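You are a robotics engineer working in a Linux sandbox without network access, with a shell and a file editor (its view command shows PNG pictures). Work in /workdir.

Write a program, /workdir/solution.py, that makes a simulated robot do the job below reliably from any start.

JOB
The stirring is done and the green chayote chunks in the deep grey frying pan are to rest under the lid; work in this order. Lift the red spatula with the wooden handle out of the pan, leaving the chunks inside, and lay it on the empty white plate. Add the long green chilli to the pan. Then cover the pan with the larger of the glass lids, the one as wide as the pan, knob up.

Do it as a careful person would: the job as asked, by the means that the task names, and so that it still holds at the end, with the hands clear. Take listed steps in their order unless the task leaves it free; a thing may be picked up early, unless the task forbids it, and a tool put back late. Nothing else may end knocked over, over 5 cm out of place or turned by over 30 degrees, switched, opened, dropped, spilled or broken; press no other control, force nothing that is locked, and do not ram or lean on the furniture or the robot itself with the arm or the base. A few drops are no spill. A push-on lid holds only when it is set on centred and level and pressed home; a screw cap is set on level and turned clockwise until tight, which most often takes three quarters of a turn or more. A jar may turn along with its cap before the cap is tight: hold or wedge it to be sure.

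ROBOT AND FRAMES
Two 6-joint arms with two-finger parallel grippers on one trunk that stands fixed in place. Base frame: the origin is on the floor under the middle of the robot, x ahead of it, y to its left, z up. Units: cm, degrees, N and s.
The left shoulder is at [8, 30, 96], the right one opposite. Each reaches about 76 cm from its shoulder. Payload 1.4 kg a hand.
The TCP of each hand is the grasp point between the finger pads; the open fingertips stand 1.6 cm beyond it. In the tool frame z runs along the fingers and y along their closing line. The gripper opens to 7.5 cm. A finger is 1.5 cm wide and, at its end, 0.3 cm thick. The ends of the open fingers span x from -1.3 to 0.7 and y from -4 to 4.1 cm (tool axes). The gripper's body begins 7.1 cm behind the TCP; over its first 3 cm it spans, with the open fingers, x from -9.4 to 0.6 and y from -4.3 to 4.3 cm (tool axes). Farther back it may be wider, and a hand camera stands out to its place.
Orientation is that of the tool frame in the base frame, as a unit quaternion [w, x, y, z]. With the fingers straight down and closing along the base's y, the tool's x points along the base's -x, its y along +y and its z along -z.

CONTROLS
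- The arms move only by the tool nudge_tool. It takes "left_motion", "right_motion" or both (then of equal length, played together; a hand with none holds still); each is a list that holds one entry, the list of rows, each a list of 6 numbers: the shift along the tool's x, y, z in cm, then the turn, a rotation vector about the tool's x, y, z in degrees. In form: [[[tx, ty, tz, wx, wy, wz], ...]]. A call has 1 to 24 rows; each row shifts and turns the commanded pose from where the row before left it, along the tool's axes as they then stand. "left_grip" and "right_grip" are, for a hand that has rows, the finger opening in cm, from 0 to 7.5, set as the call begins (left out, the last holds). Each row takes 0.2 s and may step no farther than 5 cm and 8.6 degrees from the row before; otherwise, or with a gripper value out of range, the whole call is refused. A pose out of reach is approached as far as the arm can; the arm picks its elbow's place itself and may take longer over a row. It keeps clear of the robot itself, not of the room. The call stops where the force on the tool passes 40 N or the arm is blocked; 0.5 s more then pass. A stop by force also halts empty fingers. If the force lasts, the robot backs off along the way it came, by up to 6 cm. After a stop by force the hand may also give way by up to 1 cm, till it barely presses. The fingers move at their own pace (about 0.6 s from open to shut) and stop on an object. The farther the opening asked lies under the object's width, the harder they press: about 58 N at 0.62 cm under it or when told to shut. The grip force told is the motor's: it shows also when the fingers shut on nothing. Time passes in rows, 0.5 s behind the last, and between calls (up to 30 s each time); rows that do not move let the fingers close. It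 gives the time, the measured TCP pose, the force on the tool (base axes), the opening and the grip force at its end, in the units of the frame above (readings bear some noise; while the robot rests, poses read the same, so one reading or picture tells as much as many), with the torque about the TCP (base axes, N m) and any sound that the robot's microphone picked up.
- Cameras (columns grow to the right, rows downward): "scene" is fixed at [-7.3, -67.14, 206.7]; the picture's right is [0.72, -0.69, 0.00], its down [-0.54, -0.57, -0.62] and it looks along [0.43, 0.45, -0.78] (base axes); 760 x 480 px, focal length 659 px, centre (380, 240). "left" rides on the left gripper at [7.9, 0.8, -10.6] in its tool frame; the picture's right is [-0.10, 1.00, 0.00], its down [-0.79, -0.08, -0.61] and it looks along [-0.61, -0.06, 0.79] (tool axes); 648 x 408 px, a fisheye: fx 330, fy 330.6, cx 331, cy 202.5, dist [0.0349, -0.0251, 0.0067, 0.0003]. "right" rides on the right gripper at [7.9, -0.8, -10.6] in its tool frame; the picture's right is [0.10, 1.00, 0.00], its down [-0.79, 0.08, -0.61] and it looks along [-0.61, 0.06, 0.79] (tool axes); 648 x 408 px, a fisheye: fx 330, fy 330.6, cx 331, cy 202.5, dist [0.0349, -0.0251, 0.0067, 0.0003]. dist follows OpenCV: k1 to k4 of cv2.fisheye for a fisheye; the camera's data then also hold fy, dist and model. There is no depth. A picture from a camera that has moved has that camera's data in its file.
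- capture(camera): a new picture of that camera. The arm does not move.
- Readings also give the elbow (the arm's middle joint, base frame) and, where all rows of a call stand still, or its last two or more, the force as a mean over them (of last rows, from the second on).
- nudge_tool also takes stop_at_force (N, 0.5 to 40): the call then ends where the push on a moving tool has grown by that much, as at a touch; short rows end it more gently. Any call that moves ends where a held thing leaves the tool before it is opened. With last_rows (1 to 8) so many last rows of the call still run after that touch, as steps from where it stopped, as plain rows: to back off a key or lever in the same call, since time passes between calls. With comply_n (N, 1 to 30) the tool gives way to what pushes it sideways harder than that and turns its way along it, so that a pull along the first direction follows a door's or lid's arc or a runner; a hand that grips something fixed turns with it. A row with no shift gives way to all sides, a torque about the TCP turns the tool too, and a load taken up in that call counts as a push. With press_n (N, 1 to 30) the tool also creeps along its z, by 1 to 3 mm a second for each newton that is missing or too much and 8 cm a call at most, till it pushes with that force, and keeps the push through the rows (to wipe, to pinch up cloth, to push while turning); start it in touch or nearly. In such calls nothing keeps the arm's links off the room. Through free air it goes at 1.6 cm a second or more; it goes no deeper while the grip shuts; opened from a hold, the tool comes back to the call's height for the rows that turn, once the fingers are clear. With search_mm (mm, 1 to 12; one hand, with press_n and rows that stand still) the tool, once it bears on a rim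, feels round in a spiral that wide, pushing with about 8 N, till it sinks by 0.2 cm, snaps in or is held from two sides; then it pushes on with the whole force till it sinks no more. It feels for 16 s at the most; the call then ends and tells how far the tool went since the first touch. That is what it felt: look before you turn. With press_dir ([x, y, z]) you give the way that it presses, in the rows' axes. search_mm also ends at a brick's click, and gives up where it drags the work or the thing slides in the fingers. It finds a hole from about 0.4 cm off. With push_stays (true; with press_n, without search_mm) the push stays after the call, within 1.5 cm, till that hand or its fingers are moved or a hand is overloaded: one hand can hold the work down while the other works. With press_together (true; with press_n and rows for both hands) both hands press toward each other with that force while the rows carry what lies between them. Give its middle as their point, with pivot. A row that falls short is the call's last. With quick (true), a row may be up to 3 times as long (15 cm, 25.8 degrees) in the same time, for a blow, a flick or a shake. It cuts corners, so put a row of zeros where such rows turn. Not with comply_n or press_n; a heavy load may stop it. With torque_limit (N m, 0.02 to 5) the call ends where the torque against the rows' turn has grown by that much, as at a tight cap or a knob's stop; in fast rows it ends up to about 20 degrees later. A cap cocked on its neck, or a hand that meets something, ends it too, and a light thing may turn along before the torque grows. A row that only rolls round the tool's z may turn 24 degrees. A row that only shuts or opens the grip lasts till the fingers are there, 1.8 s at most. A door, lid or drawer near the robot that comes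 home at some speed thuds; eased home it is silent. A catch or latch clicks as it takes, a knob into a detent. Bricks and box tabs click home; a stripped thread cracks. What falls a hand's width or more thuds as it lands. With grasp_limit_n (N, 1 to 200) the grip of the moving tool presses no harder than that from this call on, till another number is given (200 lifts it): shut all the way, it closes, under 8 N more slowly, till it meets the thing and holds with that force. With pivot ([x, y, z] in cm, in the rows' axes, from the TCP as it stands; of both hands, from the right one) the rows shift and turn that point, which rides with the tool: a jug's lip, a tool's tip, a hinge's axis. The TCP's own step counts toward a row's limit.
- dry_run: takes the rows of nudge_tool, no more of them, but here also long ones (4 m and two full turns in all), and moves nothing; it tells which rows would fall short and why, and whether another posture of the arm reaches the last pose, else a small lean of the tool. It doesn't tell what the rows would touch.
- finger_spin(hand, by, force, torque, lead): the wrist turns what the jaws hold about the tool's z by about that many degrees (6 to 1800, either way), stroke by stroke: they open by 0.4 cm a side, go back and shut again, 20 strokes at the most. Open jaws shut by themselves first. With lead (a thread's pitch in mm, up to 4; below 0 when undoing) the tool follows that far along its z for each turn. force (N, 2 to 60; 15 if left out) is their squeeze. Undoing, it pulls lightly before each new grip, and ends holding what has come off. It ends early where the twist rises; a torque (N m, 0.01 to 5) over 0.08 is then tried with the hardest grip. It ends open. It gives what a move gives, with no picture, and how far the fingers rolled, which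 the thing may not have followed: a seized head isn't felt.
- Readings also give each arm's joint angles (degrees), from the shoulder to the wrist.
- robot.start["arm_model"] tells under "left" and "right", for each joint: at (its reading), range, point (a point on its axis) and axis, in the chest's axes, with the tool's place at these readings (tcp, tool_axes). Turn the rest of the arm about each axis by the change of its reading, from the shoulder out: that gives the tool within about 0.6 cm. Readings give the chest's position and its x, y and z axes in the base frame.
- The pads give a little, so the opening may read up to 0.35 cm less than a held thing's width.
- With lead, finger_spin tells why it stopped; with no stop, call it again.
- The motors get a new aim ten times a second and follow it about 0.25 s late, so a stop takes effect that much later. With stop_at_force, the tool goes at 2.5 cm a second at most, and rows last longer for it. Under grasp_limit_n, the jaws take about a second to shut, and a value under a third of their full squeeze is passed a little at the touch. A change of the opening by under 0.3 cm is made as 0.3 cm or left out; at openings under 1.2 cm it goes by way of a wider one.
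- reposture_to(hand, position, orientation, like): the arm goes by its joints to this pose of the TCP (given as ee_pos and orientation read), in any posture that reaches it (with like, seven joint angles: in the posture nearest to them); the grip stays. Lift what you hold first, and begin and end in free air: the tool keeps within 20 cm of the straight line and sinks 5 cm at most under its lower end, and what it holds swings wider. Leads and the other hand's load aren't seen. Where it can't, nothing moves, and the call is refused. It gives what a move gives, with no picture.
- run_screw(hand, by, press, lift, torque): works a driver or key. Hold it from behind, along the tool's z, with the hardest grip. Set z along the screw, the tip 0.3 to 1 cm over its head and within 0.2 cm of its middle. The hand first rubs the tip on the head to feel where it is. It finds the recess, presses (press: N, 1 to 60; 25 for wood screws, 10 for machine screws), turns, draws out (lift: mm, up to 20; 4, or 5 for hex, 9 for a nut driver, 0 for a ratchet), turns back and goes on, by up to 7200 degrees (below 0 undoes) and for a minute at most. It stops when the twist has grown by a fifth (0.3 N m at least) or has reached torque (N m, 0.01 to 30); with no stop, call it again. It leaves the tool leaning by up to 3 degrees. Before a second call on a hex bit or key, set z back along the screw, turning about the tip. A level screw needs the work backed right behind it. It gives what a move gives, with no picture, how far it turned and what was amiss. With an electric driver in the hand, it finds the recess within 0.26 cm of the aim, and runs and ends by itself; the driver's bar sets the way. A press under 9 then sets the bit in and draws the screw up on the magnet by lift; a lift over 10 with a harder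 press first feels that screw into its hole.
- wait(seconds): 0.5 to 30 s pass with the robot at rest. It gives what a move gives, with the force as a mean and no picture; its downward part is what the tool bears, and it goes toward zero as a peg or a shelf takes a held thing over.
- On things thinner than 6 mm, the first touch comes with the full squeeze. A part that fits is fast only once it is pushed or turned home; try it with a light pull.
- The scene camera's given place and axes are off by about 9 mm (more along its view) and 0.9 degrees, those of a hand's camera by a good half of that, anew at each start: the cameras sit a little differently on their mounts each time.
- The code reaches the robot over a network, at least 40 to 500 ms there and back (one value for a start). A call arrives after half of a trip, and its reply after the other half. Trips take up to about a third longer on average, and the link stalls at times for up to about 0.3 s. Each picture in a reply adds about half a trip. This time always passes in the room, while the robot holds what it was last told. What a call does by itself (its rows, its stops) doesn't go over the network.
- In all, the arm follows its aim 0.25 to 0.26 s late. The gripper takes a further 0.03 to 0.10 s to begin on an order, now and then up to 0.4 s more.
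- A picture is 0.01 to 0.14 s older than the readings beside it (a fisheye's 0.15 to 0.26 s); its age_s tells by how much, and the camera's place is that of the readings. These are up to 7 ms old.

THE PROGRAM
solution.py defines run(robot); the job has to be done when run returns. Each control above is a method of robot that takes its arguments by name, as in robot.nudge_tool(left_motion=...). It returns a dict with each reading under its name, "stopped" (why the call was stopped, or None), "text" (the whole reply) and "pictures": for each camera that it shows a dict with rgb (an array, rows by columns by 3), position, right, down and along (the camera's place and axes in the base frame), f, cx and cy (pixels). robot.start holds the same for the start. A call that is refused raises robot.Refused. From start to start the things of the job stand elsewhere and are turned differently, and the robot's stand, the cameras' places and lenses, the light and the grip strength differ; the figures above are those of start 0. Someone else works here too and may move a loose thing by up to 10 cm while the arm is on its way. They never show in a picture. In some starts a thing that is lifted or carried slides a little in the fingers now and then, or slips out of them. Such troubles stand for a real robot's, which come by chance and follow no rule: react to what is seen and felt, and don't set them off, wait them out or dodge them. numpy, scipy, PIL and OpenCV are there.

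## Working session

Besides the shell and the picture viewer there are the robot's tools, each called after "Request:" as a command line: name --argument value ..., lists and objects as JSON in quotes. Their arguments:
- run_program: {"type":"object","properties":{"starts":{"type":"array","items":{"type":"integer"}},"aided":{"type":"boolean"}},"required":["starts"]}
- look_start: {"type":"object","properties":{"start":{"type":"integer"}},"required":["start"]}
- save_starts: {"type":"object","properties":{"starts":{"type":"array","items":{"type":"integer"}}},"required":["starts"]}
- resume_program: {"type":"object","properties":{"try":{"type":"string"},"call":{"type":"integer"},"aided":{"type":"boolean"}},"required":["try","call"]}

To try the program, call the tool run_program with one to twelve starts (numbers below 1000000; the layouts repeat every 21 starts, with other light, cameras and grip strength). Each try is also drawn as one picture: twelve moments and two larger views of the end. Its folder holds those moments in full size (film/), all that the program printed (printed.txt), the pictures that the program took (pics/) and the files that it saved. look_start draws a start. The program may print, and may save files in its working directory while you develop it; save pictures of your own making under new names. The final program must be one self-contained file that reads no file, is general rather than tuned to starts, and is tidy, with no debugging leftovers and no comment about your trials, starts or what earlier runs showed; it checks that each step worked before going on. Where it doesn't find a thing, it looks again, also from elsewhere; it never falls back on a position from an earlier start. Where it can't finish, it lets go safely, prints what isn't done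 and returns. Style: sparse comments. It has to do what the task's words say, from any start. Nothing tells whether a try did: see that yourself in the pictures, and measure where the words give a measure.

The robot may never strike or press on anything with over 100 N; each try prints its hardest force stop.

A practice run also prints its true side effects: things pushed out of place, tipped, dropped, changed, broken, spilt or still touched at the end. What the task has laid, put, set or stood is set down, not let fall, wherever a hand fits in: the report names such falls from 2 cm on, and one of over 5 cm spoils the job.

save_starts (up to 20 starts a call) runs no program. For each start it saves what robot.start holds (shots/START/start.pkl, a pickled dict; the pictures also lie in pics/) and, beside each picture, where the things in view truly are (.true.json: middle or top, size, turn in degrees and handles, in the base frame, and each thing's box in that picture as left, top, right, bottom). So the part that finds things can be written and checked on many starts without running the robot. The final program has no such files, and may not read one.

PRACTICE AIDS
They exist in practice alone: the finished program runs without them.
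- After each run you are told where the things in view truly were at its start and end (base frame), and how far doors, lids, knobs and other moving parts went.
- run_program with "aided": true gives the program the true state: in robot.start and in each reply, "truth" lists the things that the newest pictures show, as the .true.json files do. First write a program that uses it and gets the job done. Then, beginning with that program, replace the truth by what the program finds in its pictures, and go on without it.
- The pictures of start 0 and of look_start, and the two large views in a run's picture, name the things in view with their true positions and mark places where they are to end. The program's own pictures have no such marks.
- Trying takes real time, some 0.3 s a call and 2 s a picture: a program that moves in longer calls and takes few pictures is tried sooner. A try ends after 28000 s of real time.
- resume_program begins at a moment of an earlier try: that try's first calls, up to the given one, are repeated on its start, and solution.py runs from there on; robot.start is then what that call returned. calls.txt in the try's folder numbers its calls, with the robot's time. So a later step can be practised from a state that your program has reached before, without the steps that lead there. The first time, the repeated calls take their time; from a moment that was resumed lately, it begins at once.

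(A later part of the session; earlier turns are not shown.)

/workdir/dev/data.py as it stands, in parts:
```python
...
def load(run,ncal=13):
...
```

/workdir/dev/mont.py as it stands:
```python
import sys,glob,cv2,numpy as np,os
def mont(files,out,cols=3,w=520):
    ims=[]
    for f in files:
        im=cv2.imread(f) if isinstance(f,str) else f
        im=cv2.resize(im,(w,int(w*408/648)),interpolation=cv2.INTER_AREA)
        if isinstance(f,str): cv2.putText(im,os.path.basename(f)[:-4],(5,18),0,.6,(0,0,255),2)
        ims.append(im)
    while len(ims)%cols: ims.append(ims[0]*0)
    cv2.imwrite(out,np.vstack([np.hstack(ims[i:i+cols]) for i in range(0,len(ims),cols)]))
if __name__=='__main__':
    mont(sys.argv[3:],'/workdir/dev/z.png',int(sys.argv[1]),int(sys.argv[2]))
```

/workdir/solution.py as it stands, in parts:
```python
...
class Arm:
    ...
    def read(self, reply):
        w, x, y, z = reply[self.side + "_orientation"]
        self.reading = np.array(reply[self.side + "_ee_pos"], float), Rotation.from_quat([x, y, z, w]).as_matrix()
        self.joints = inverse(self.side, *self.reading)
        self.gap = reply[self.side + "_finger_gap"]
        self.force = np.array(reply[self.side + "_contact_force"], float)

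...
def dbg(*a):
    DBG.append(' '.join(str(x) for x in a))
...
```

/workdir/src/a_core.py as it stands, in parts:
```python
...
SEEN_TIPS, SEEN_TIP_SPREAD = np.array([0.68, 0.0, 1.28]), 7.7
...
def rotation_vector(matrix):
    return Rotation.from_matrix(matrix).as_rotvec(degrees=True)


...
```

Request:
run_program --starts '[2,6,7,9,10,11,12,13,14,15]' --aided true

```text
start 2: the program ran to its end; ended at 327 s after 193 calls; force stops 0; side effects: none; picture: runs/012_start2/film.png
truly, at the start (base frame, cm): red silicone spatula middle [52.9, 5.3, 97.0], turned -90.0 degrees; side plate middle [54.6, -40.9, 91.0], turned 4.0 degrees; chilli middle [50.0, -17.0, 91.1], turned 0.0 degrees; deep frying pan middle [60.7, 7.4, 95.1], turned 35.0 degrees; glass pan lid middle [54.0, 35.0, 93.7], turned -90.0 degrees; chayote chunk middle [48.0, 11.4, 92.1], turned 172.0 degrees; chayote chunk middle [46.9, 9.1, 92.3], turned 171.0 degrees; chayote chunk middle [45.5, 6.8, 91.9], turned 171.0 degrees; chayote chunk middle [52.1, 12.9, 92.0], turned 171.0 degrees; chayote chunk middle [42.7, 4.2, 92.0], turned 171.0 degrees; chayote chunk middle [50.2, 10.1, 92.4], turned 171.0 degrees; chayote chunk middle [44.1, 4.9, 92.1], turned 172.0 degrees; chayote chunk middle [46.9, -6.6, 92.1], turned 172.0 degrees; chayote chunk middle [50.0, 7.2, 91.5], turned 171.0 degrees; chayote chunk middle [45.5, -3.9, 91.7], turned 171.0 degrees; chayote chunk middle [48.8, 6.1, 92.2], turned 171.0 degrees
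truly, at the end (base frame, cm): red silicone spatula middle [58.0, -41.5, 92.6], turned 172.0 degrees; side plate middle [54.6, -40.9, 91.0], turned 4.0 degrees; chilli middle [49.1, -1.4, 94.2], turned 37.0 degrees; deep frying pan middle [60.9, 7.3, 95.1], turned 34.0 degrees; glass pan lid middle [53.2, 1.9, 101.6], turned -130.0 degrees; chayote chunk middle [48.2, 11.4, 92.0], turned 172.0 degrees; chayote chunk middle [46.9, -6.6, 92.1], turned 172.0 degrees; chayote chunk middle [47.0, 9.1, 92.2], turned 171.0 degrees; chayote chunk middle [45.7, 6.8, 91.9], turned 171.0 degrees; chayote chunk middle [52.3, 12.8, 91.9], turned 171.0 degrees; chayote chunk middle [43.2, -2.8, 92.4], turned 172.0 degrees; chayote chunk middle [45.6, -3.9, 91.7], turned 171.0 degrees; chayote chunk middle [42.8, 4.2, 91.9], turned 170.0 degrees; chayote chunk middle [44.2, 5.0, 92.1], turned 172.0 degrees; chayote chunk middle [50.3, 10.0, 92.3], turned 171.0 degrees; chayote chunk middle [51.6, -7.9, 92.2], turned 167.0 degrees
truly, parts that move: middle burner knob turns from 0 (shut) to 170 (open) degrees: 0 at the start, 0 to 0 on the way, 0 at the end; left burner knob turns from 0 (shut) to 170 (open) degrees: 0 at the start, 0 to 0 on the way, 0 at the end; right burner knob turns from 0 (shut) to 170 (open) degrees: 0 at the start, 0 to 0 on the way, 0 at the end; kitchen scale tare button slides from 0 (shut) to 2 (open) mm: -0 at the start, -0 to -0 on the way, -0 at the end
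The spatula is on the plate, the chilli is in the pan and the lid is on.

start 6: the program ran to its end; ended at 313 s after 180 calls; force stops 0; side effects: none; picture: runs/012_start6/film.png
truly, at the start (base frame, cm): red silicone spatula middle [52.9, 0.3, 97.0], turned -90.0 degrees; side plate middle [59.2, -43.8, 91.0], turned 170.0 degrees; chilli middle [50.0, -22.0, 91.1], turned 0.0 degrees; deep frying pan middle [60.7, 2.4, 95.1], turned 35.0 degrees; glass pan lid middle [54.0, 30.0, 93.7], turned -90.0 degrees; chayote chunk middle [46.9, -11.6, 92.1], turned 172.0 degrees; chayote chunk middle [43.2, -7.8, 92.4], turned 173.0 degrees; chayote chunk middle [49.0, -8.9, 91.7], turned 173.0 degrees; chayote chunk middle [48.3, -7.0, 91.7], turned 171.0 degrees; chayote chunk middle [42.3, -3.6, 92.0], turned 174.0 degrees; chayote chunk middle [45.8, -4.8, 91.7], turned 172.0 degrees; chayote chunk middle [51.8, -9.7, 91.8], turned 172.0 degrees; chayote chunk middle [48.0, 6.4, 92.1], turned 172.0 degrees; chayote chunk middle [51.3, -6.7, 92.1], turned 168.0 degrees; chayote chunk middle [52.1, 7.9, 92.0], turned 171.0 degrees; chayote chunk middle [46.9, 4.1, 92.3], turned 171.0 degrees
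truly, at the end (base frame, cm): red silicone spatula middle [61.6, -45.3, 92.6], turned 152.0 degrees; side plate middle [59.2, -43.8, 91.0], turned 170.0 degrees; chilli middle [48.9, -3.6, 92.9], turned 1.0 degrees; deep frying pan middle [60.8, 2.3, 95.1], turned 35.0 degrees; glass pan lid middle [54.4, -3.4, 101.6], turned -124.0 degrees; chayote chunk middle [46.9, -11.6, 92.1], turned 172.0 degrees; chayote chunk middle [43.2, -7.8, 92.4], turned 173.0 degrees; chayote chunk middle [45.6, -8.9, 91.7], turned 171.0 degrees; chayote chunk middle [51.6, -12.8, 92.2], turned 169.0 degrees; chayote chunk middle [49.0, -8.9, 91.7], turned 172.0 degrees; chayote chunk middle [42.3, -3.5, 92.0], turned 174.0 degrees; chayote chunk middle [54.4, -13.1, 91.9], turned 166.0 degrees; chayote chunk middle [45.9, -4.8, 91.7], turned 172.0 degrees; chayote chunk middle [48.3, -7.0, 91.7], turned 171.0 degrees; chayote chunk middle [51.8, -9.8, 91.8], turned 172.0 degrees; chayote chunk middle [48.1, 6.4, 92.0], turned 172.0 degrees
truly, parts that move: middle burner knob turns from 0 (shut) to 170 (open) degrees: 0 at the start, 0 to 0 on the way, 0 at the end; left burner knob turns from 0 (shut) to 170 (open) degrees: 0 at the start, 0 to 0 on the way, 0 at the end; right burner knob turns from 0 (shut) to 170 (open) degrees: 0 at the start, 0 to 0 on the way, 0 at the end; kitchen scale tare button slides from 0 (shut) to 2 (open) mm: -0 at the start, -0 to -0 on the way, -0 at the end
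The spatula is on the plate, the chilli is in the pan and the lid is on.

start 7: the program ran to its end; ended at 322 s after 177 calls; force stops 0; side effects: none; picture: runs/012_start7/film.png
truly, at the start (base frame, cm): red silicone spatula middle [57.9, 5.3, 97.0], turned -90.0 degrees; side plate middle [58.7, -41.3, 91.0], turned -79.0 degrees; chilli middle [55.0, -17.0, 91.1], turned 0.0 degrees; deep frying pan middle [65.7, 7.4, 95.1], turned 35.0 degrees; glass pan lid middle [59.0, 35.0, 93.7], turned -90.0 degrees; chayote chunk middle [53.0, 11.4, 92.1], turned 172.0 degrees; chayote chunk middle [57.1, 12.9, 92.0], turned 171.0 degrees; chayote chunk middle [51.9, 9.1, 92.3], turned 171.0 degrees; chayote chunk middle [55.2, 10.1, 92.4], turned 171.0 degrees; chayote chunk middle [50.5, 6.8, 91.9], turned 171.0 degrees; chayote chunk middle [51.9, -6.6, 92.1], turned 172.0 degrees; chayote chunk middle [49.1, 4.9, 92.1], turned 172.0 degrees; chayote chunk middle [53.8, 6.1, 92.2], turned 171.0 degrees; chayote chunk middle [51.8, 4.7, 91.8], turned 171.0 degrees; chayote chunk middle [61.4, 12.1, 91.9], turned 170.0 degrees; chayote chunk middle [57.5, 7.9, 92.6], turned 171.0 degrees
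truly, at the end (base frame, cm): red silicone spatula middle [61.0, -39.6, 92.6], turned -166.0 degrees; side plate middle [58.7, -41.3, 91.0], turned -79.0 degrees; chilli middle [53.1, 0.5, 92.7], turned 54.0 degrees; deep frying pan middle [65.8, 7.3, 95.1], turned 35.0 degrees; glass pan lid middle [58.3, 2.4, 101.6], turned -124.0 degrees; chayote chunk middle [53.1, 11.4, 92.0], turned 172.0 degrees; chayote chunk middle [52.0, 9.1, 92.2], turned 171.0 degrees; chayote chunk middle [50.6, 6.8, 91.9], turned 171.0 degrees; chayote chunk middle [47.7, 4.2, 91.9], turned 170.0 degrees; chayote chunk middle [49.2, 5.0, 92.1], turned 172.0 degrees; chayote chunk middle [57.2, 12.8, 91.9], turned 171.0 degrees; chayote chunk middle [55.3, 10.1, 92.3], turned 171.0 degrees; chayote chunk middle [51.9, -6.6, 92.1], turned 172.0 degrees
truly, parts that move: middle burner knob turns from 0 (shut) to 170 (open) degrees: 0 at the start, 0 to 0 on the way, 0 at the end; left burner knob turns from 0 (shut) to 170 (open) degrees: 0 at the start, 0 to 0 on the way, 0 at the end; right burner knob turns from 0 (shut) to 170 (open) degrees: 0 at the start, 0 to 0 on the way, 0 at the end; kitchen scale tare button slides from 0 (shut) to 2 (open) mm: -0 at the start, -0 to -0 on the way, -0 at the end
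The spatula is on the plate, the chilli is in the pan and the lid is on.

start 9: the program ran to its end; ended at 337 s after 192 calls; force stops 0; side effects: none; picture: runs/012_start9/film.png
truly, at the start (base frame, cm): red silicone spatula middle [47.9, 5.3, 97.0], turned -90.0 degrees; side plate middle [47.7, -34.8, 91.0], turned 159.0 degrees; chilli middle [45.0, -17.0, 91.1], turned 0.0 degrees; deep frying pan middle [55.7, 7.4, 95.1], turned 35.0 degrees; glass pan lid middle [49.0, 35.0, 93.7], turned -90.0 degrees; chayote chunk middle [43.0, 11.4, 92.1], turned 172.0 degrees; chayote chunk middle [41.9, 9.1, 92.3], turned 171.0 degrees; chayote chunk middle [47.1, 12.9, 92.0], turned 171.0 degrees; chayote chunk middle [40.5, 6.8, 91.9], turned 171.0 degrees; chayote chunk middle [45.2, 10.1, 92.4], turned 171.0 degrees; chayote chunk middle [39.1, 4.9, 92.1], turned 172.0 degrees; chayote chunk middle [43.8, 6.1, 92.2], turned 171.0 degrees; chayote chunk middle [41.8, 4.7, 91.8], turned 171.0 degrees; chayote chunk middle [37.3, 1.4, 92.0], turned 174.0 degrees; chayote chunk middle [40.7, 2.8, 92.1], turned 174.0 degrees; chayote chunk middle [49.5, 8.5, 91.8], turned 172.0 degrees
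truly, at the end (base frame, cm): red silicone spatula middle [50.2, -36.7, 92.6], turned 150.0 degrees; side plate middle [47.7, -34.8, 91.0], turned 159.0 degrees; chilli middle [43.6, 1.1, 92.7], turned 54.0 degrees; deep frying pan middle [55.8, 7.3, 95.1], turned 35.0 degrees; glass pan lid middle [48.2, 2.4, 101.6], turned -125.0 degrees; chayote chunk middle [43.1, 11.4, 92.0], turned 172.0 degrees; chayote chunk middle [42.0, 9.1, 92.2], turned 171.0 degrees; chayote chunk middle [47.2, 12.8, 91.9], turned 171.0 degrees; chayote chunk middle [40.6, 6.8, 91.9], turned 171.0 degrees; chayote chunk middle [45.2, 10.1, 92.3], turned 171.0 degrees; chayote chunk middle [39.1, 4.9, 92.1], turned 172.0 degrees; chayote chunk middle [37.7, 4.2, 91.9], turned 170.0 degrees; chayote chunk middle [49.4, 11.9, 91.9], turned 172.0 degrees; chayote chunk middle [43.9, 6.1, 92.2], turned 171.0 degrees; chayote chunk middle [41.9, -6.6, 92.1], turned 172.0 degrees; chayote chunk middle [41.9, 4.6, 91.8], turned 171.0 degrees
truly, parts that move: middle burner knob turns from 0 (shut) to 170 (open) degrees: 0 at the start, 0 to 0 on the way, 0 at the end; left burner knob turns from 0 (shut) to 170 (open) degrees: 0 at the start, 0 to 0 on the way, 0 at the end; kitchen scale tare button slides from 0 (shut) to 2 (open) mm: -0 at the start, -0 to -0 on the way, -0 at the end
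The spatula is on the plate, the chilli is in the pan and the lid is on.

start 10: the program ran to its end; ended at 323 s after 181 calls; force stops 0; side effects: none; picture: runs/012_start10/film.png
truly, at the start (base frame, cm): red silicone spatula middle [52.9, 5.3, 97.0], turned -90.0 degrees; side plate middle [57.3, -36.6, 91.0], turned -170.0 degrees; chilli middle [50.0, -17.0, 91.1], turned 0.0 degrees; deep frying pan middle [60.7, 7.4, 95.1], turned 35.0 degrees; glass pan lid middle [54.0, 35.0, 93.7], turned -90.0 degrees; chayote chunk middle [48.0, 11.4, 92.1], turned 172.0 degrees; chayote chunk middle [46.9, 9.1, 92.3], turned 171.0 degrees; chayote chunk middle [52.1, 12.9, 92.0], turned 171.0 degrees; chayote chunk middle [45.5, 6.8, 91.9], turned 171.0 degrees; chayote chunk middle [50.2, 10.1, 92.4], turned 171.0 degrees; chayote chunk middle [42.7, 4.2, 92.0], turned 171.0 degrees; chayote chunk middle [44.1, 4.9, 92.1], turned 172.0 degrees; chayote chunk middle [46.9, -6.6, 92.1], turned 172.0 degrees; chayote chunk middle [48.8, 6.1, 92.2], turned 171.0 degrees; chayote chunk middle [54.3, 11.9, 91.9], turned 172.0 degrees; chayote chunk middle [45.5, -3.9, 91.7], turned 171.0 degrees
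truly, at the end (base frame, cm): red silicone spatula middle [60.0, -38.4, 92.6], turned 153.0 degrees; side plate middle [57.3, -36.6, 91.0], turned -170.0 degrees; chilli middle [48.0, -0.6, 93.7], turned 87.0 degrees; deep frying pan middle [60.8, 7.3, 95.1], turned 35.0 degrees; glass pan lid middle [53.5, 2.1, 101.6], turned -127.0 degrees; chayote chunk middle [48.1, 11.4, 92.0], turned 172.0 degrees; chayote chunk middle [47.0, 9.1, 92.2], turned 171.0 degrees; chayote chunk middle [45.6, 6.8, 91.9], turned 171.0 degrees; chayote chunk middle [52.2, 12.8, 91.9], turned 171.0 degrees; chayote chunk middle [42.7, 4.2, 91.9], turned 170.0 degrees; chayote chunk middle [44.1, 4.9, 92.1], turned 172.0 degrees; chayote chunk middle [46.9, -6.6, 92.1], turned 172.0 degrees; chayote chunk middle [50.2, 10.1, 92.3], turned 171.0 degrees; chayote chunk middle [43.2, -2.8, 92.4], turned 173.0 degrees; chayote chunk middle [45.6, -3.9, 91.7], turned 171.0 degrees; chayote chunk middle [42.3, 1.5, 92.0], turned 174.0 degrees
truly, parts that move: middle burner knob turns from 0 (shut) to 170 (open) degrees: 0 at the start, 0 to 0 on the way, 0 at the end; left burner knob turns from 0 (shut) to 170 (open) degrees: 0 at the start, 0 to 0 on the way, 0 at the end; right burner knob turns from 0 (shut) to 170 (open) degrees: 0 at the start, 0 to 0 on the way, 0 at the end; kitchen scale tare button slides from 0 (shut) to 2 (open) mm: -0 at the start, -0 to -0 on the way, -0 at the end
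The spatula is on the plate, the chilli is in the pan and the lid is on.

start 11: the program ran to its end; ended at 338 s after 184 calls; force stops 0; side effects: none; picture: runs/012_start11/film.png
truly, at the start (base frame, cm): red silicone spatula middle [57.9, 5.3, 97.0], turned -90.0 degrees; side plate middle [62.2, -39.7, 91.0], turned -103.0 degrees; chilli middle [55.0, -17.0, 91.1], turned 0.0 degrees; deep frying pan middle [65.7, 7.4, 95.1], turned 35.0 degrees; glass pan lid middle [59.0, 35.0, 93.7], turned -90.0 degrees; chayote chunk middle [53.0, 11.4, 92.1], turned 172.0 degrees; chayote chunk middle [57.1, 12.9, 92.0], turned 171.0 degrees; chayote chunk middle [51.9, 9.1, 92.3], turned 171.0 degrees; chayote chunk middle [55.2, 10.1, 92.4], turned 171.0 degrees; chayote chunk middle [50.5, 6.8, 91.9], turned 171.0 degrees; chayote chunk middle [49.1, 4.9, 92.1], turned 172.0 degrees; chayote chunk middle [47.7, 4.2, 92.0], turned 171.0 degrees; chayote chunk middle [59.3, 11.9, 91.9], turned 172.0 degrees; chayote chunk middle [51.9, -6.6, 92.1], turned 172.0 degrees; chayote chunk middle [53.8, 6.1, 92.2], turned 171.0 degrees; chayote chunk middle [51.8, 4.7, 91.8], turned 171.0 degrees
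truly, at the end (base frame, cm): red silicone spatula middle [64.9, -39.9, 92.6], turned 170.0 degrees; side plate middle [62.2, -39.7, 91.0], turned -103.0 degrees; chilli middle [53.7, -0.7, 94.1], turned 2.0 degrees; deep frying pan middle [65.8, 7.3, 95.1], turned 35.0 degrees; glass pan lid middle [58.2, 2.3, 101.6], turned -124.0 degrees; chayote chunk middle [53.1, 11.4, 92.0], turned 172.0 degrees; chayote chunk middle [52.0, 9.1, 92.2], turned 171.0 degrees; chayote chunk middle [50.6, 6.8, 91.9], turned 171.0 degrees; chayote chunk middle [47.7, 4.2, 91.9], turned 170.0 degrees; chayote chunk middle [51.9, -6.6, 92.1], turned 172.0 degrees; chayote chunk middle [49.1, 4.9, 92.1], turned 172.0 degrees
truly, parts that move: middle burner knob turns from 0 (shut) to 170 (open) degrees: 0 at the start, 0 to 0 on the way, 0 at the end; left burner knob turns from 0 (shut) to 170 (open) degrees: 0 at the start, 0 to 0 on the way, 0 at the end; right burner knob turns from 0 (shut) to 170 (open) degrees: 0 at the start, 0 to 0 on the way, 0 at the end; kitchen scale tare button slides from 0 (shut) to 2 (open) mm: -0 at the start, -0 to -0 on the way, -0 at the end
The spatula is on the plate, the chilli is in the pan and the lid is on.

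start 12: the program ran to its end; ended at 328 s after 193 calls; force stops 0; side effects: none; picture: runs/012_start12/film.png
truly, at the start (base frame, cm): red silicone spatula middle [52.9, 10.3, 97.0], turned -90.0 degrees; side plate middle [58.4, -36.4, 91.0], turned 90.0 degrees; chilli middle [50.0, -12.0, 91.1], turned 0.0 degrees; deep frying pan middle [60.7, 12.4, 95.1], turned 35.0 degrees; glass pan lid middle [54.0, 40.0, 93.7], turned -90.0 degrees; chayote chunk middle [48.0, 16.4, 92.1], turned 172.0 degrees; chayote chunk middle [46.9, 14.1, 92.3], turned 171.0 degrees; chayote chunk middle [45.5, 11.8, 91.9], turned 171.0 degrees; chayote chunk middle [42.7, 9.2, 92.0], turned 171.0 degrees; chayote chunk middle [44.1, 9.9, 92.1], turned 172.0 degrees; chayote chunk middle [52.1, 17.9, 92.0], turned 171.0 degrees; chayote chunk middle [50.2, 15.1, 92.4], turned 171.0 degrees; chayote chunk middle [46.8, 9.7, 91.8], turned 171.0 degrees; chayote chunk middle [42.3, 6.4, 92.0], turned 174.0 degrees; chayote chunk middle [48.8, 11.1, 92.2], turned 171.0 degrees; chayote chunk middle [45.7, 7.8, 92.1], turned 174.0 degrees
truly, at the end (base frame, cm): red silicone spatula middle [60.4, -34.5, 92.6], turned -151.0 degrees; side plate middle [58.4, -36.4, 91.0], turned 90.0 degrees; chilli middle [47.9, 3.5, 93.9], turned 93.0 degrees; deep frying pan middle [60.8, 12.3, 95.1], turned 35.0 degrees; glass pan lid middle [52.7, 7.5, 101.6], turned -135.0 degrees; chayote chunk middle [48.0, 16.4, 92.0], turned 172.0 degrees; chayote chunk middle [47.0, 14.1, 92.2], turned 171.0 degrees; chayote chunk middle [45.6, 11.8, 91.9], turned 171.0 degrees; chayote chunk middle [42.7, 9.2, 91.9], turned 171.0 degrees; chayote chunk middle [44.1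, 9.9, 92.1], turned 172.0 degrees; chayote chunk middle [52.2, 17.8, 91.9], turned 171.0 degrees; chayote chunk middle [50.2, 15.1, 92.3], turned 171.0 degrees; chayote chunk middle [42.3, 6.4, 92.0], turned 174.0 degrees; chayote chunk middle [46.9, 9.6, 91.8], turned 171.0 degrees; chayote chunk middle [48.8, 11.1, 92.2], turned 171.0 degrees; chayote chunk middle [45.8, 7.8, 92.1], turned 174.0 degrees
truly, parts that move: middle burner knob turns from 0 (shut) to 170 (open) degrees: 0 at the start, 0 to 0 on the way, 0 at the end; left burner knob turns from 0 (shut) to 170 (open) degrees: 0 at the start, 0 to 0 on the way, 0 at the end; right burner knob turns from 0 (shut) to 170 (open) degrees: 0 at the start, 0 to 0 on the way, 0 at the end; kitchen scale tare button slides from 0 (shut) to 2 (open) mm: -0 at the start, -0 to -0 on the way, -0 at the end
The spatula is on the plate, the chilli is in the pan and the lid is on.

start 13: the program ran to its end; ended at 370 s after 179 calls; force stops 0; side effects: none; picture: runs/012_start13/film.png
truly, at the start (base frame, cm): red silicone spatula middle [47.9, 5.3, 97.0], turned -90.0 degrees; side plate middle [48.6, -37.9, 91.0], turned 58.0 degrees; chilli middle [45.0, -17.0, 91.1], turned 0.0 degrees; deep frying pan middle [55.7, 7.4, 95.1], turned 35.0 degrees; glass pan lid middle [49.0, 35.0, 93.7], turned -90.0 degrees; chayote chunk middle [43.0, 11.4, 92.1], turned 172.0 degrees; chayote chunk middle [41.9, 9.1, 92.3], turned 171.0 degrees; chayote chunk middle [40.5, 6.8, 91.9], turned 171.0 degrees; chayote chunk middle [47.1, 12.9, 92.0], turned 171.0 degrees; chayote chunk middle [45.2, 10.1, 92.4], turned 171.0 degrees; chayote chunk middle [39.1, 4.9, 92.1], turned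 172.0 degrees; chayote chunk middle [43.8, 6.1, 92.2], turned 171.0 degrees; chayote chunk middle [41.8, 4.7, 91.8], turned 171.0 degrees; chayote chunk middle [49.3, 11.9, 91.9], turned 172.0 degrees; chayote chunk middle [37.3, 1.4, 92.0], turned 174.0 degrees; chayote chunk middle [40.7, 2.8, 92.1], turned 174.0 degrees
truly, at the end (base frame, cm): red silicone spatula middle [50.5, -40.2, 92.6], turned 131.0 degrees; side plate middle [48.6, -37.9, 91.0], turned 58.0 degrees; chilli middle [43.3, 0.5, 93.9], turned 25.0 degrees; deep frying pan middle [55.8, 7.3, 95.1], turned 35.0 degrees; glass pan lid middle [48.1, 2.4, 101.6], turned -133.0 degrees; chayote chunk middle [43.1, 11.4, 92.0], turned 172.0 degrees; chayote chunk middle [42.0, 9.1, 92.2], turned 171.0 degrees; chayote chunk middle [47.2, 12.8, 91.9], turned 171.0 degrees; chayote chunk middle [40.6, 6.8, 91.9], turned 171.0 degrees; chayote chunk middle [45.2, 10.1, 92.3], turned 171.0 degrees; chayote chunk middle [39.1, 4.9, 92.1], turned 172.0 degrees; chayote chunk middle [37.7, 4.2, 91.9], turned 170.0 degrees; chayote chunk middle [41.9, -6.6, 92.1], turned 172.0 degrees; chayote chunk middle [49.4, 11.9, 91.9], turned 172.0 degrees; chayote chunk middle [43.8, 6.1, 92.2], turned 171.0 degrees; chayote chunk middle [41.9, 4.6, 91.8], turned 171.0 degrees
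truly, parts that move: middle burner knob turns from 0 (shut) to 170 (open) degrees: 0 at the start, 0 to 0 on the way, 0 at the end; left burner knob turns from 0 (shut) to 170 (open) degrees: 0 at the start, 0 to 0 on the way, 0 at the end; right burner knob turns from 0 (shut) to 170 (open) degrees: 0 at the start, 0 to 0 on the way, 0 at the end; kitchen scale tare button slides from 0 (shut) to 2 (open) mm: -0 at the start, -0 to -0 on the way, -0 at the end
The spatula is on the plate, the chilli is in the pan and the lid is on.

start 14: the program ran to its end; ended at 318 s after 180 calls; force stops 0; side effects: none; picture: runs/012_start14/film.png
truly, at the start (base frame, cm): red silicone spatula middle [52.9, 0.3, 97.0], turned -90.0 degrees; side plate middle [55.2, -45.0, 91.0], turned -71.0 degrees; chilli middle [50.0, -22.0, 91.1], turned 0.0 degrees; deep frying pan middle [60.7, 2.4, 95.1], turned 35.0 degrees; glass pan lid middle [54.0, 30.0, 93.7], turned -90.0 degrees; chayote chunk middle [46.9, -11.6, 92.1], turned 172.0 degrees; chayote chunk middle [45.5, -8.9, 91.7], turned 171.0 degrees; chayote chunk middle [43.2, -7.8, 92.4], turned 173.0 degrees; chayote chunk middle [49.0, -8.9, 91.7], turned 173.0 degrees; chayote chunk middle [48.3, -7.0, 91.7], turned 171.0 degrees; chayote chunk middle [45.8, -4.8, 91.7], turned 172.0 degrees; chayote chunk middle [54.4, -13.1, 92.0], turned 167.0 degrees; chayote chunk middle [42.3, -3.6, 92.0], turned 174.0 degrees; chayote chunk middle [48.0, 6.4, 92.1], turned 172.0 degrees; chayote chunk middle [54.6, -10.6, 92.0], turned 168.0 degrees; chayote chunk middle [52.1, 7.9, 92.0], turned 171.0 degrees
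truly, at the end (base frame, cm): red silicone spatula middle [57.6, -45.9, 92.6], turned 162.0 degrees; side plate middle [55.2, -45.0, 91.0], turned -71.0 degrees; chilli middle [48.8, -4.0, 92.9], turned 59.0 degrees; deep frying pan middle [60.8, 2.3, 95.1], turned 35.0 degrees; glass pan lid middle [53.1, -3.0, 101.6], turned -126.0 degrees; chayote chunk middle [46.9, -11.6, 92.1], turned 172.0 degrees; chayote chunk middle [43.2, -7.8, 92.4], turned 173.0 degrees; chayote chunk middle [45.6, -8.9, 91.7], turned 171.0 degrees; chayote chunk middle [51.6, -12.8, 92.2], turned 170.0 degrees; chayote chunk middle [49.0, -8.9, 91.7], turned 172.0 degrees; chayote chunk middle [42.3, -3.5, 92.0], turned 174.0 degrees; chayote chunk middle [45.8, -4.8, 91.7], turned 172.0 degrees; chayote chunk middle [54.4, -13.1, 91.9], turned 166.0 degrees; chayote chunk middle [48.3, -7.0, 91.7], turned 171.0 degrees; chayote chunk middle [51.7, -9.7, 91.8], turned 173.0 degrees; chayote chunk middle [51.3, -6.8, 92.1], turned 167.0 degrees
truly, parts that move: middle burner knob turns from 0 (shut) to 170 (open) degrees: 0 at the start, 0 to 0 on the way, 0 at the end; left burner knob turns from 0 (shut) to 170 (open) degrees: 0 at the start, 0 to 0 on the way, 0 at the end; right burner knob turns from 0 (shut) to 170 (open) degrees: 0 at the start, 0 to 0 on the way, 0 at the end; kitchen scale tare button slides from 0 (shut) to 2 (open) mm: -0 at the start, -0 to -0 on the way, -0 at the end
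The spatula is on the plate, the chilli is in the pan and the lid is on.

start 15: the program ran to its end; ended at 309 s after 178 calls; force stops 0; side effects: none; picture: runs/012_start15/film.png
truly, at the start (base frame, cm): red silicone spatula middle [52.9, 5.3, 97.0], turned -90.0 degrees; side plate middle [55.3, -40.5, 91.0], turned 138.0 degrees; chilli middle [50.0, -17.0, 91.1], turned 0.0 degrees; deep frying pan middle [60.7, 7.4, 95.1], turned 35.0 degrees; glass pan lid middle [54.0, 35.0, 93.7], turned -90.0 degrees; chayote chunk middle [48.0, 11.4, 92.1], turned 172.0 degrees; chayote chunk middle [46.9, 9.1, 92.3], turned 171.0 degrees; chayote chunk middle [52.1, 12.9, 92.0], turned 171.0 degrees; chayote chunk middle [45.5, 6.8, 91.9], turned 171.0 degrees; chayote chunk middle [50.2, 10.1, 92.4], turned 171.0 degrees; chayote chunk middle [42.7, 4.2, 92.0], turned 171.0 degrees; chayote chunk middle [44.1, 4.9, 92.1], turned 172.0 degrees; chayote chunk middle [46.9, -6.6, 92.1], turned 172.0 degrees; chayote chunk middle [45.5, -3.9, 91.7], turned 171.0 degrees; chayote chunk middle [48.8, 6.1, 92.2], turned 171.0 degrees; chayote chunk middle [46.8, 4.7, 91.8], turned 171.0 degrees
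truly, at the end (base frame, cm): red silicone spatula middle [57.7, -41.1, 92.6], turned 162.0 degrees; side plate middle [55.3, -40.5, 91.0], turned 138.0 degrees; chilli middle [47.4, -1.5, 93.8], turned 86.0 degrees; deep frying pan middle [60.8, 7.3, 95.1], turned 35.0 degrees; glass pan lid middle [53.0, 2.5, 101.6], turned -127.0 degrees; chayote chunk middle [48.0, 11.4, 92.0], turned 172.0 degrees; chayote chunk middle [47.0, 9.1, 92.2], turned 171.0 degrees; chayote chunk middle [46.9, -6.6, 92.1], turned 172.0 degrees; chayote chunk middle [45.6, 6.8, 91.9], turned 171.0 degrees; chayote chunk middle [52.2, 12.8, 91.9], turned 171.0 degrees; chayote chunk middle [42.7, 4.2, 91.9], turned 171.0 degrees; chayote chunk middle [44.1, 4.9, 92.1], turned 172.0 degrees; chayote chunk middle [50.2, 10.1, 92.3], turned 171.0 degrees; chayote chunk middle [43.2, -2.8, 92.4], turned 173.0 degrees; chayote chunk middle [45.5, -3.9, 91.7], turned 171.0 degrees; chayote chunk middle [51.6, -7.8, 92.2], turned 170.0 degrees
truly, parts that move: middle burner knob turns from 0 (shut) to 170 (open) degrees: 0 at the start, 0 to 0 on the way, 0 at the end; left burner knob turns from 0 (shut) to 170 (open) degrees: 0 at the start, 0 to 0 on the way, 0 at the end; right burner knob turns from 0 (shut) to 170 (open) degrees: 0 at the start, 0 to 0 on the way, 0 at the end; kitchen scale tare button slides from 0 (shut) to 2 (open) mm: -0 at the start, -0 to -0 on the way, -0 at the end
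The spatula is on the plate, the chilli is in the pan and the lid is on.
```

```bash
cd /workdir; ls -l --time-style=+%H:%M runs/012*/{dbg.txt,solution.py} | awk '{print $6,$7}' | paste - - ; cat > dev/rep.py <<'EOF'
import sys,glob,re
for d in sorted(glob.glob(f'/workdir/runs/{sys.argv[1]}_*'),key=lambda s:int(s.split('start')[1])):
    L=open(d+'/dbg.txt').read().split('\n'); print('==',d.split('/')[-1])
    for l in L:
        if re.search(sys.argv[2],l): print('  ',re.sub(r' +',' ',l)[:int(sys.argv[3]) if len(sys.argv)>3 else 150])
EOF
python dev/rep.py 012 'EXC|SHOWN.*False|MOVED True|FIND pan|FIND lid lll '; for r in runs/012*; do echo $r $(grep -o "lid \[[^|]*z[0-9.]*" $r/dbg.txt | tail -1); done
```

```text
20:15 runs/012_start10/dbg.txt	20:04 runs/012_start10/solution.py
20:15 runs/012_start11/dbg.txt	20:04 runs/012_start11/solution.py
20:14 runs/012_start12/dbg.txt	20:04 runs/012_start12/solution.py
20:15 runs/012_start13/dbg.txt	20:04 runs/012_start13/solution.py
20:14 runs/012_start14/dbg.txt	20:05 runs/012_start14/solution.py
20:14 runs/012_start15/dbg.txt	20:05 runs/012_start15/solution.py
20:15 runs/012_start2/dbg.txt	20:04 runs/012_start2/solution.py
20:15 runs/012_start6/dbg.txt	20:04 runs/012_start6/solution.py
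20:15 runs/012_start7/dbg.txt	20:04 runs/012_start7/solution.py
20:15 runs/012_start9/dbg.txt	20:04 runs/012_start9/solution.py
== 012_start2
   FIND pan lllllllrrrrrrr [53.62 1.81 89.56 36. 0. ] score 0.43 err [ 0.63 -0.2 -0.44 1. 0. ]
   FIND lid lll [54.25 35.18 90.18 0. 0. ] score 0.46 err [0.25 0.18 0.18 0. 0. ]
   SHOWN lid False [-0.32 -1.37] 0.26
   FIND lid lll [54.94 38.24 90.07 0. 0. ] score 0.48 err [0.23 0.24 0.07 0. 0. ]
   FIND lid lll [53.57 2.05 98.24 0. 0. ] score 0.34 err [0.37 0.15 0.34 0. 0. ]
== 012_start6
   FIND pan lllllllrrrrrrr [54.19 -2.81 89.44 34. 0. ] score 0.41 err [ 1.19 0.18 -0.56 -1. 0. ]
   FIND lid lll [53.31 30.25 90.5 0. 0. ] score 0.43 err [-0.69 0.25 0.5 0. 0. ]
   FIND lid lll [54.56 -2.68 98. 0. 0. ] score 0.36 err [0.26 0.72 0. 0. 0. ]
== 012_start7
   FIND pan lllllllrrrrrrr [58.19 2.31 90. 36. 0. ] score 0.4 err [0.19 0.3 0. 1. 0. ]
   FIND lid lll [59.19 35.19 90.31 0. 0. ] score 0.44 err [0.19 0.19 0.31 0. 0. ]
   FIND lid lll [58.62 2.37 98.13 0. 0. ] score 0.35 err [ 0.42 -0.03 0.13 0. 0. ]
== 012_start9
   FIND pan lllllllrrrrrrr [48.19 2.06 90.31 34. 0. ] score 0.45 err [ 0.19 0.06 0.31 -1. 0. ]
   FIND lid lll [48.94 34.94 90.31 0. 0. ] score 0.43 err [-0.06 -0.06 0.31 0. 0. ]
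   SHOWN lid False [-0.56 0.56] 0.21
   FIND lid lll [47.31 30.94 90.31 0. 0. ] score 0.36 err [-0.09 -0.06 0.31 0. 0. ]
   FIND lid lll [48.38 2.07 98.31 0. 0. ] score 0.35 err [ 0.17 -0.23 0.31 0. 0. ]
== 012_start10
   FIND pan lllllllrrrrrrr [53.5 2.31 89.88 34. 0. ] score 0.39 err [ 0.5 0.31 -0.12 -1. 0. ]
   FIND lid lll [53.88 35.25 90. 0. 0. ] score 0.41 err [-0.12 0.25 0. 0. 0. ]
   FIND lid lll [53.81 2.25 98.13 0. 0. ] score 0.35 err [0.41 0.25 0.13 0. 0. ]
== 012_start11
   FIND pan lllllllrrrrrrr [58.12 2.38 89.94 36. 0. ] score 0.47 err [ 0.13 0.37 -0.06 1. 0. ]
   FIND lid lll [58.82 35.37 90.31 0. 0. ] score 0.49 err [-0.18 0.37 0.31 0. 0. ]
   FIND lid lll [58.38 2.43 98.18 0. 0. ] score 0.37 err [0.27 0.23 0.28 0. 0. ]
== 012_start12
   FIND pan lllllllrrrrrrr [53.38 7.18 90.06 34. 0. ] score 0.38 err [ 0.38 0.18 0.06 -1. 0. ]
   FIND lid lll [54.45 40.18 90.31 0. 0. ] score 0.47 err [0.45 0.18 0.31 0. 0. ]
   SHOWN lid False [-0.62 1.5 ] 0.26
   FIND lid lll [52.88 45.99 90.38 0. 0. ] score 0.5 err [0.58 0.19 0.38 0. 0. ]
   FIND lid lll [53.38 7.18 98.12 0. 0. ] score 0.44 err [ 0.68 -0.22 0.22 0. 0. ]
== 012_start13
   FIND pan lllllllrrrrrrr [48.31 2.25 90.06 34. 0. ] score 0.46 err [ 0.32 0.24 0.06 -1. 0. ]
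   FIND lid lll [49.44 35.18 90.12 0. 0. ] score 0.45 err [0.44 0.18 0.12 0. 0. ]
   FIND lid lll [48.62 2.25 98.06 0. 0. ] score 0.39 err [ 0.62 -0.05 0.16 0. 0. ]
== 012_start14
   FIND pan lllllllrrrrrrr [53.44 -2.69 90.06 34. 0. ] score 0.46 err [ 0.44 0.31 0.06 -1. 0. ]
   FIND lid lll [54.3 30.13 90.13 0. 0. ] score 0.46 err [0.3 0.13 0.13 0. 0. ]
   FIND lid lll [53.62 -3. 98.19 0. 0. ] score 0.32 err [ 0.62 -0. 0.29 0. 0. ]
== 012_start15
   FIND pan lllllllrrrrrrr [53.44 2.38 89.94 36. 0. ] score 0.41 err [ 0.44 0.37 -0.06 1. 0. ]
   FIND lid lll [54.44 35.19 89.87 0. 0. ] score 0.5 err [ 0.44 0.19 -0.13 0. 0. ]
   FIND lid lll [53.62 2.38 98. 0. 0. ] score 0.4 err [ 0.62 -0.02 0.09 0. 0. ]
runs/012_start10 lid [53.5, 2.0, 101.7] y-127 t2 z97.3
runs/012_start11 lid [58.2, 2.3, 101.6] y-124 t2 z97.4
runs/012_start12 lid [52.7, 7.5, 101.6] y-135 t2 z97.3
runs/012_start13 lid [48.1, 2.4, 101.6] y-133 t2 z97.3
runs/012_start14 lid [53.1, -2.9, 101.6] y-126 t1 z97.4
runs/012_start15 lid [53.0, 2.5, 101.6] y-127 t2 z97.2
runs/012_start2 lid [53.2, 1.9, 101.6] y-130 t1 z97.4
runs/012_start6 lid [54.5, -3.5, 101.7] y-124 t5 z96.5
runs/012_start7 lid [58.3, 2.4, 101.7] y-124 t2 z97.4
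runs/012_start9 lid [48.2, 2.4, 101.7] y-125 t2 z97.5
```

```bash
cd /workdir && awk '/> move_lid/{c++} c>=1' runs/012_start6/dbg.txt | sed 's/  */ /g' | cut -c1-150 | grep -v capture | sed -n 5,45p
```

```text
FIND lid lll [53.31 30.25 90.5 0. 0. ] score 0.43 err [-0.69 0.25 0.5 0. 0. ]
CHOOSE lid [52.64 30.25 96.32] ylr [ 0. 46. 0.] [ -1. 13. 103. 18. 87. -1.]
 #149 t260.6 l24 [52.16, 30.19, 102.88] F [ 0 -1 1] g 7.51 0 
 #150 t261.8 l2 [52.71, 30.36, 102.42] F [-4 -1 -1] g 7.51 0 
SHOWN lid True [ 1.12 -0.88] 0.4
 #153 t264.4 l3 [51.43, 30.32, 98.41] F [4 0 2] g 7.51 0 
 #154 t265.8 l4 [52.7, 30.27, 96.73] F [0 0 2] g 7.51 0 
 #155 t266.7 l1 [52.75, 30.3, 96.33] F [0 0 2] g 7.51 0 
REACH_FOR lid [52.61 30.23 96.51] [-0.03 -0.02 0.19]
> take lid
 #156 t268.9 l7 [52.75, 30.28, 96.21] F [-5 -1 0] g 4.48 56 
 #157 t271.1 l8 [52.81, 30.19, 96.39] F [-3 0 -6] g 4.48 56 
 #158 t272.6 l4 [52.22, 30.19, 97.21] F [-10 0 -10] g 4.48 56 | lid [53.3, 30.1, 94.4] y-90 t2 z90.3
CARRY [-0.55 -0.13 -0.94] sag [0.11 1.78 2.74 5.11 0.07 0.07]
 #159 t275.0 l9 [52.56, 30.3, 105.59] F [ -4 0 -10] g 4.48 56 | lid [53.7, 30.1, 102.8] y-90 t1 z98.9
CARRY [-0.17 -0.02 -0.49] sag [0.12 1.94 2.91 5.35 0.06 0.08]
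 #160 t279.4 l18 [53.55, -1.79, 106.04] F [-12 8 -14] g 4.48 56 | lid [54.2, -3.0, 103.0] y-124 t1 z98.9
CARRY [ 0.04 0.35 -0.08] sag [-0.05 1.83 3.08 5.5 0.14 0.16]
PAN_HAS_MOVED False [54.19 -2.81 89.44 34. 0. ]
> lower
 #162 t281.2 l5 [53.75, -2.24, 104.95] F [ 8 -4 -2] g 4.48 56 | lid [54.6, -3.4, 101.9] y-124 t2 z97.6
 #163 t282.7 l4 [53.72, -2.22, 104.83] F [10 -6 0] g 4.48 56 | lid [54.6, -3.5, 101.8] y-124 t3 z97.2
 #164 t284.5 l5 [53.76, -2.12, 104.74] F [12 -8 2] g 4.48 56 
 #165 t286.4 l6 [53.67, -2.25, 104.64] F [-2 2 -5] g 4.48 56 | lid [54.6, -3.5, 101.8] y-124 t4 z96.9
 #166 t288.7 l8 [53.64, -2.26, 104.58] F [10 -5 6] g 4.48 55 | chilli [48.9, -3.6, 92.9] y1 t76 z90.7
> let_go
 #167 t290.3 l5 [53.56, -2.18, 104.42] F [1 0 2] g 4.48 55 | lid [54.5, -3.5, 101.7] y-124 t5 z96.5
 #168 t292.2 l5 [53.52, -2.2, 104.49] F [-3 3 -2] g 6.66 0 
> lid_on_pan
 #169 t293.4 l3 [53.5, -2.11, 107.18] F [-9 7 -6] g 6.66 0 
 #170 t297.8 l18 [42.57, 2.28, 121.46] F [ 2 -2 2] g 7.47 0 
 #173 t301.0 l6 [47.74, 8.5, 119.28] F [-1 -1 -1] g 7.47 0 
 #176 t305.0 l10 [39.62, -4.38, 116.61] F [ 0 8 -5] g 7.47 0 
FIND lid lll [54.56 -2.68 98. 0. 0. ] score 0.36 err [0.26 0.72 0. 0. 0. ]
 #179 t312.8 l24 [27.39, 33.02, 117.66] F [0 0 0] g 7.47 0 
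PAN_HAS_MOVED False [54.19 -2.81 89.44 34. 0. ]
> recover
cpu 31.009685271
```

```bash
cd /workdir; python dev/rep.py 012 'FIND' | awk '/==/{print} /FIND/{n=split($0,a,"score"); print "   ",$2,$3,a[2]}' | sed 's/lllllllrrrrrrr/all/' | awk '/start6|start2$|start10/{p=1} /start7|start11/{p=0} p' ; cat > dev/c1.py <<'EOF'
import sys; sys.path.insert(0,'/workdir/dev')
from data import *
for s in (2,6,7,9,10,11,12,13,14,15):
    V,arms=load(f'012_start{s}',14)
    for a in arms.values(): print(s,a.side[0],a.joint_offsets,rotation_vector(a.mount_turn),a.shift,a.camera_to_tips,a.mount+a.camera_to_tips-SEEN_TIPS)
EOF
python dev/c1.py
```

```text
== 012_start2
    pan all  0.43 err [ 0.63 -0.2 -0.44 1. 0. ]
    plate all  0.44 err [ 0.46 -0.85 -0.44 0. 0. ]
    lid all  0.32 err [ 0.56 0.43 -0.44 0. 0. ]
    chilli all  0.53 err [ 0.38 -0.44 -0.85 0. 8.96]
    spatula all  0.77 err [ 0.5 0.01 -0.47 0.31 -0.59]
    plate rrr  0.66 err [ 0.28 -0.35 -0.44 0. 0. ]
    spatula rrr  0.87 err [ 0.44 -0.17 -0.12 0.31 0.77]
    spatula rrr  0.86 err [ 0.1 -0.3 -0.39 0.81 0.14]
    plate rrr  0.62 err [ 0.21 -0.17 -0.44 0. 0. ]
    chilli rrr  0.83 err [ 0.12 -0.31 -0.16 0.96 7. ]
    chilli rrr  0.84 err [ 0.09 -0.39 -0.27 0.04 9. ]
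    lid lll  0.46 err [0.25 0.18 0.18 0. 0. ]
    lid lll  0.48 err [0.23 0.24 0.07 0. 0. ]
    lid lll  0.34 err [0.37 0.15 0.34 0. 0. ]
== 012_start6
    pan all  0.41 err [ 1.19 0.18 -0.56 -1. 0. ]
    plate all  0.27 err [28.55 92.68 -0.56 0. 0. ]
    lid all  0.25 err [ 2.62 2.25 -1.56 0. 0. ]
    chilli all  0.52 err [ 0.25 0.19 -0.72 0.96 12.92]
    spatula all  0.66 err [ 0.55 0.16 0.2 -0.08 3.74]
    plate s  0.74 err [-0.39 -1.95 -0.56 0. 0. ]
    plate rrr  0.52 err [ 0.17 -0.2 -0.56 0. 0. ]
    spatula rrr  0.84 err [ 0.79 0.1 -0.31 -1.22 1.1 ]
    spatula rrr  0.84 err [ 0.34 -0.26 -0.47 -1.49 0. ]
    plate rrr  0.48 err [ 0.23 -0.2 -0.56 0. 0. ]
    chilli rrr  0.83 err [ 0.25 -0.12 -0.16 -0.96 7. ]
    chilli rrr  0.75 err [ 0.83 -0.1 -0.28 3.04 -8.04]
    lid lll  0.43 err [-0.69 0.25 0.5 0. 0. ]
    lid lll  0.36 err [0.26 0.72 0. 0. 0. ]
== 012_start10
    pan all  0.39 err [ 0.5 0.31 -0.12 -1. 0. ]
    plate all  0.4 err [ 0.58 0.04 -0.12 0. 0. ]
    lid all  0.31 err [ 0.19 0.5 -0.12 0. 0. ]
    chilli all  0.59 err [ 0.44 -0.13 -0.66 0. 3. ]
    spatula all  0.73 err [ 0.37 0.18 -0.42 0.31 -0.23]
    plate rrr  0.54 err [ 0.45 -0.46 -0.12 0. 0. ]
    spatula rrr  0.8 err [ 0.28 -0.24 -0.24 0.64 1.68]
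    spatula rrr  0.76 err [ 0.59 -0.31 -0.48 0.45 0. ]
    plate rrr  0.46 err [ 0.45 -0.34 -0.12 0. 0. ]
    chilli rrr  0.82 err [ 0.25 -0.31 -0.22 1.04 6. ]
    chilli rrr  0.83 err [ 0.28 -0.35 -0.86 1. -18.04]
    lid lll  0.41 err [-0.12 0.25 0. 0. 0. ]
    lid lll  0.35 err [0.41 0.25 0.13 0. 0. ]
2 l [ 0.11  0.28  0.15 -3.52  0.36 -0.05] [0.34 0.03 0.19] [-1.25  0.18  0.38] [-7.4  -0.32 12.4 ] [-0.07  0.47  0.49]
2 r [ 0.37  0.42  0.15  3.54  1.23 -0.89] [-0.23 -0.41  0.31] [ 1.51  0.04 -0.08] [-7.04  0.24 11.78] [ 0.2  -0.67 -0.18]
6 l [ 0.09  0.23  0.05 -0.56  2.01  0.69] [-1.56  0.53 -1.41] [-0.31 -0.53  0.26] [-7.21 -0.81 11.93] [-0.  0. -0.]
6 r [-0.23  0.42  0.1  -1.48  1.56 -1.67] [-0.02 -0.53 -0.28] [-0.38  0.72  0.18] [-7.24  0.88 12.64] [0.13 0.16 0.7 ]
7 l [0.54 0.31 0.1  0.98 0.79 0.54] [-0.54 -0.18 -0.24] [0.4  0.3  0.18] [-7.53 -1.13 11.74] [-0.35 -0.33 -0.2 ]
7 r [ 0.31  0.45  0.15 -0.81  1.66 -1.05] [-0.01  0.06 -0.18] [-0.1  0.2  0.3] [-6.81  0.5  11.79] [ 0.54 -0.22 -0.13]
9 l [ 0.01  0.49  0.13  2.92  1.37 -6.27] [-0.14 -0.68 -0.32] [ 1.16 -0.94  0.06] [-6.93 -0.54 11.96] [0.37 0.34 0.01]
9 r [-0.16  0.04 -0.03 -2.23 -0.7   2.22] [-0.12  0.1   0.23] [-0.88 -0.48  0.09] [-7.66  0.98 12.16] [-0.28  0.08  0.23]
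10 l [ 0.21  0.32  0.13  3.26  2.04 -0.57] [-0.1   0.25  0.16] [ 1.37 -0.39 -0.09] [-7.66 -0.56 11.89] [-0.29  0.18 -0.07]
10 r [-0.04  0.54  0.26  2.34 -1.98  0.88] [-0.12 -0.09  0.1 ] [ 1.31 -0.79  0.04] [-7.11  0.7  12.11] [ 0.07 -0.21  0.13]
11 l [ 0.92  0.54 -0.04 -0.53  4.08  1.32] [ 0.4  -0.18 -0.4 ] [-0.35 -0.42  0.32] [-7.41 -0.79 12.51] [-0.1   0.09  0.56]
11 r [0.55 0.46 0.27 1.66 1.83 0.73] [ 0.08 -0.11 -0.15] [1.06 0.04 0.17] [-7.37  0.75 12.42] [-0.   -0.1   0.49]
12 l [ 0.17  1.09  0.16  4.31 -0.06 -2.  ] [-0.4  -0.37 -0.21] [1.89 0.23 0.45] [-6.76 -0.58 12.  ] [0.42 0.2  0.09]
12 r [-0.15  0.62  0.1  -5.41 -0.69  2.81] [ 0.3   0.04 -0.44] [-2.01 -0.64  0.24] [-7.14  0.62 11.49] [ 0.18 -0.04 -0.45]
13 l [-0.05  0.4   0.14 -0.23 -1.96  0.57] [-0.1   0.29 -0.24] [0.35 0.65 0.17] [-7.37 -0.76 11.98] [-0.01  0.07  0.02]
13 r [ 0.42  0.43 -0.08  1.12  2.78  1.1 ] [-0.11 -0.32  0.08] [0.25 0.47 0.04] [-6.6   0.45 11.75] [ 0.66 -0.41 -0.2 ]
14 l [-0.32  0.37 -0.07  1.29 -0.55  2.66] [ 0.07 -0.24  0.26] [0.59 0.3  0.  ] [-7.46 -1.06 12.41] [-0.21 -0.38  0.48]
14 r [-0.2   0.55 -0.06  4.55 -0.9   1.21] [-0.04 -0.21 -0.6 ] [ 1.88 -0.35 -0.21] [-6.6   0.71 11.63] [ 0.58  0.04 -0.28]
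15 l [ 0.56  0.48  0.07 -1.9   1.79  1.14] [ 0.27 -0.51  0.12] [-0.77  0.1   0.33] [-6.67 -0.3  10.91] [ 0.51  0.44 -1.04]
15 r [ 0.38  0.49 -0.12  0.17  1.94  1.32] [-0.47 -0.63 -0.72] [0.14 0.02 0.16] [-6.32  0.47 11.23] [ 0.94 -0.19 -0.73]
```

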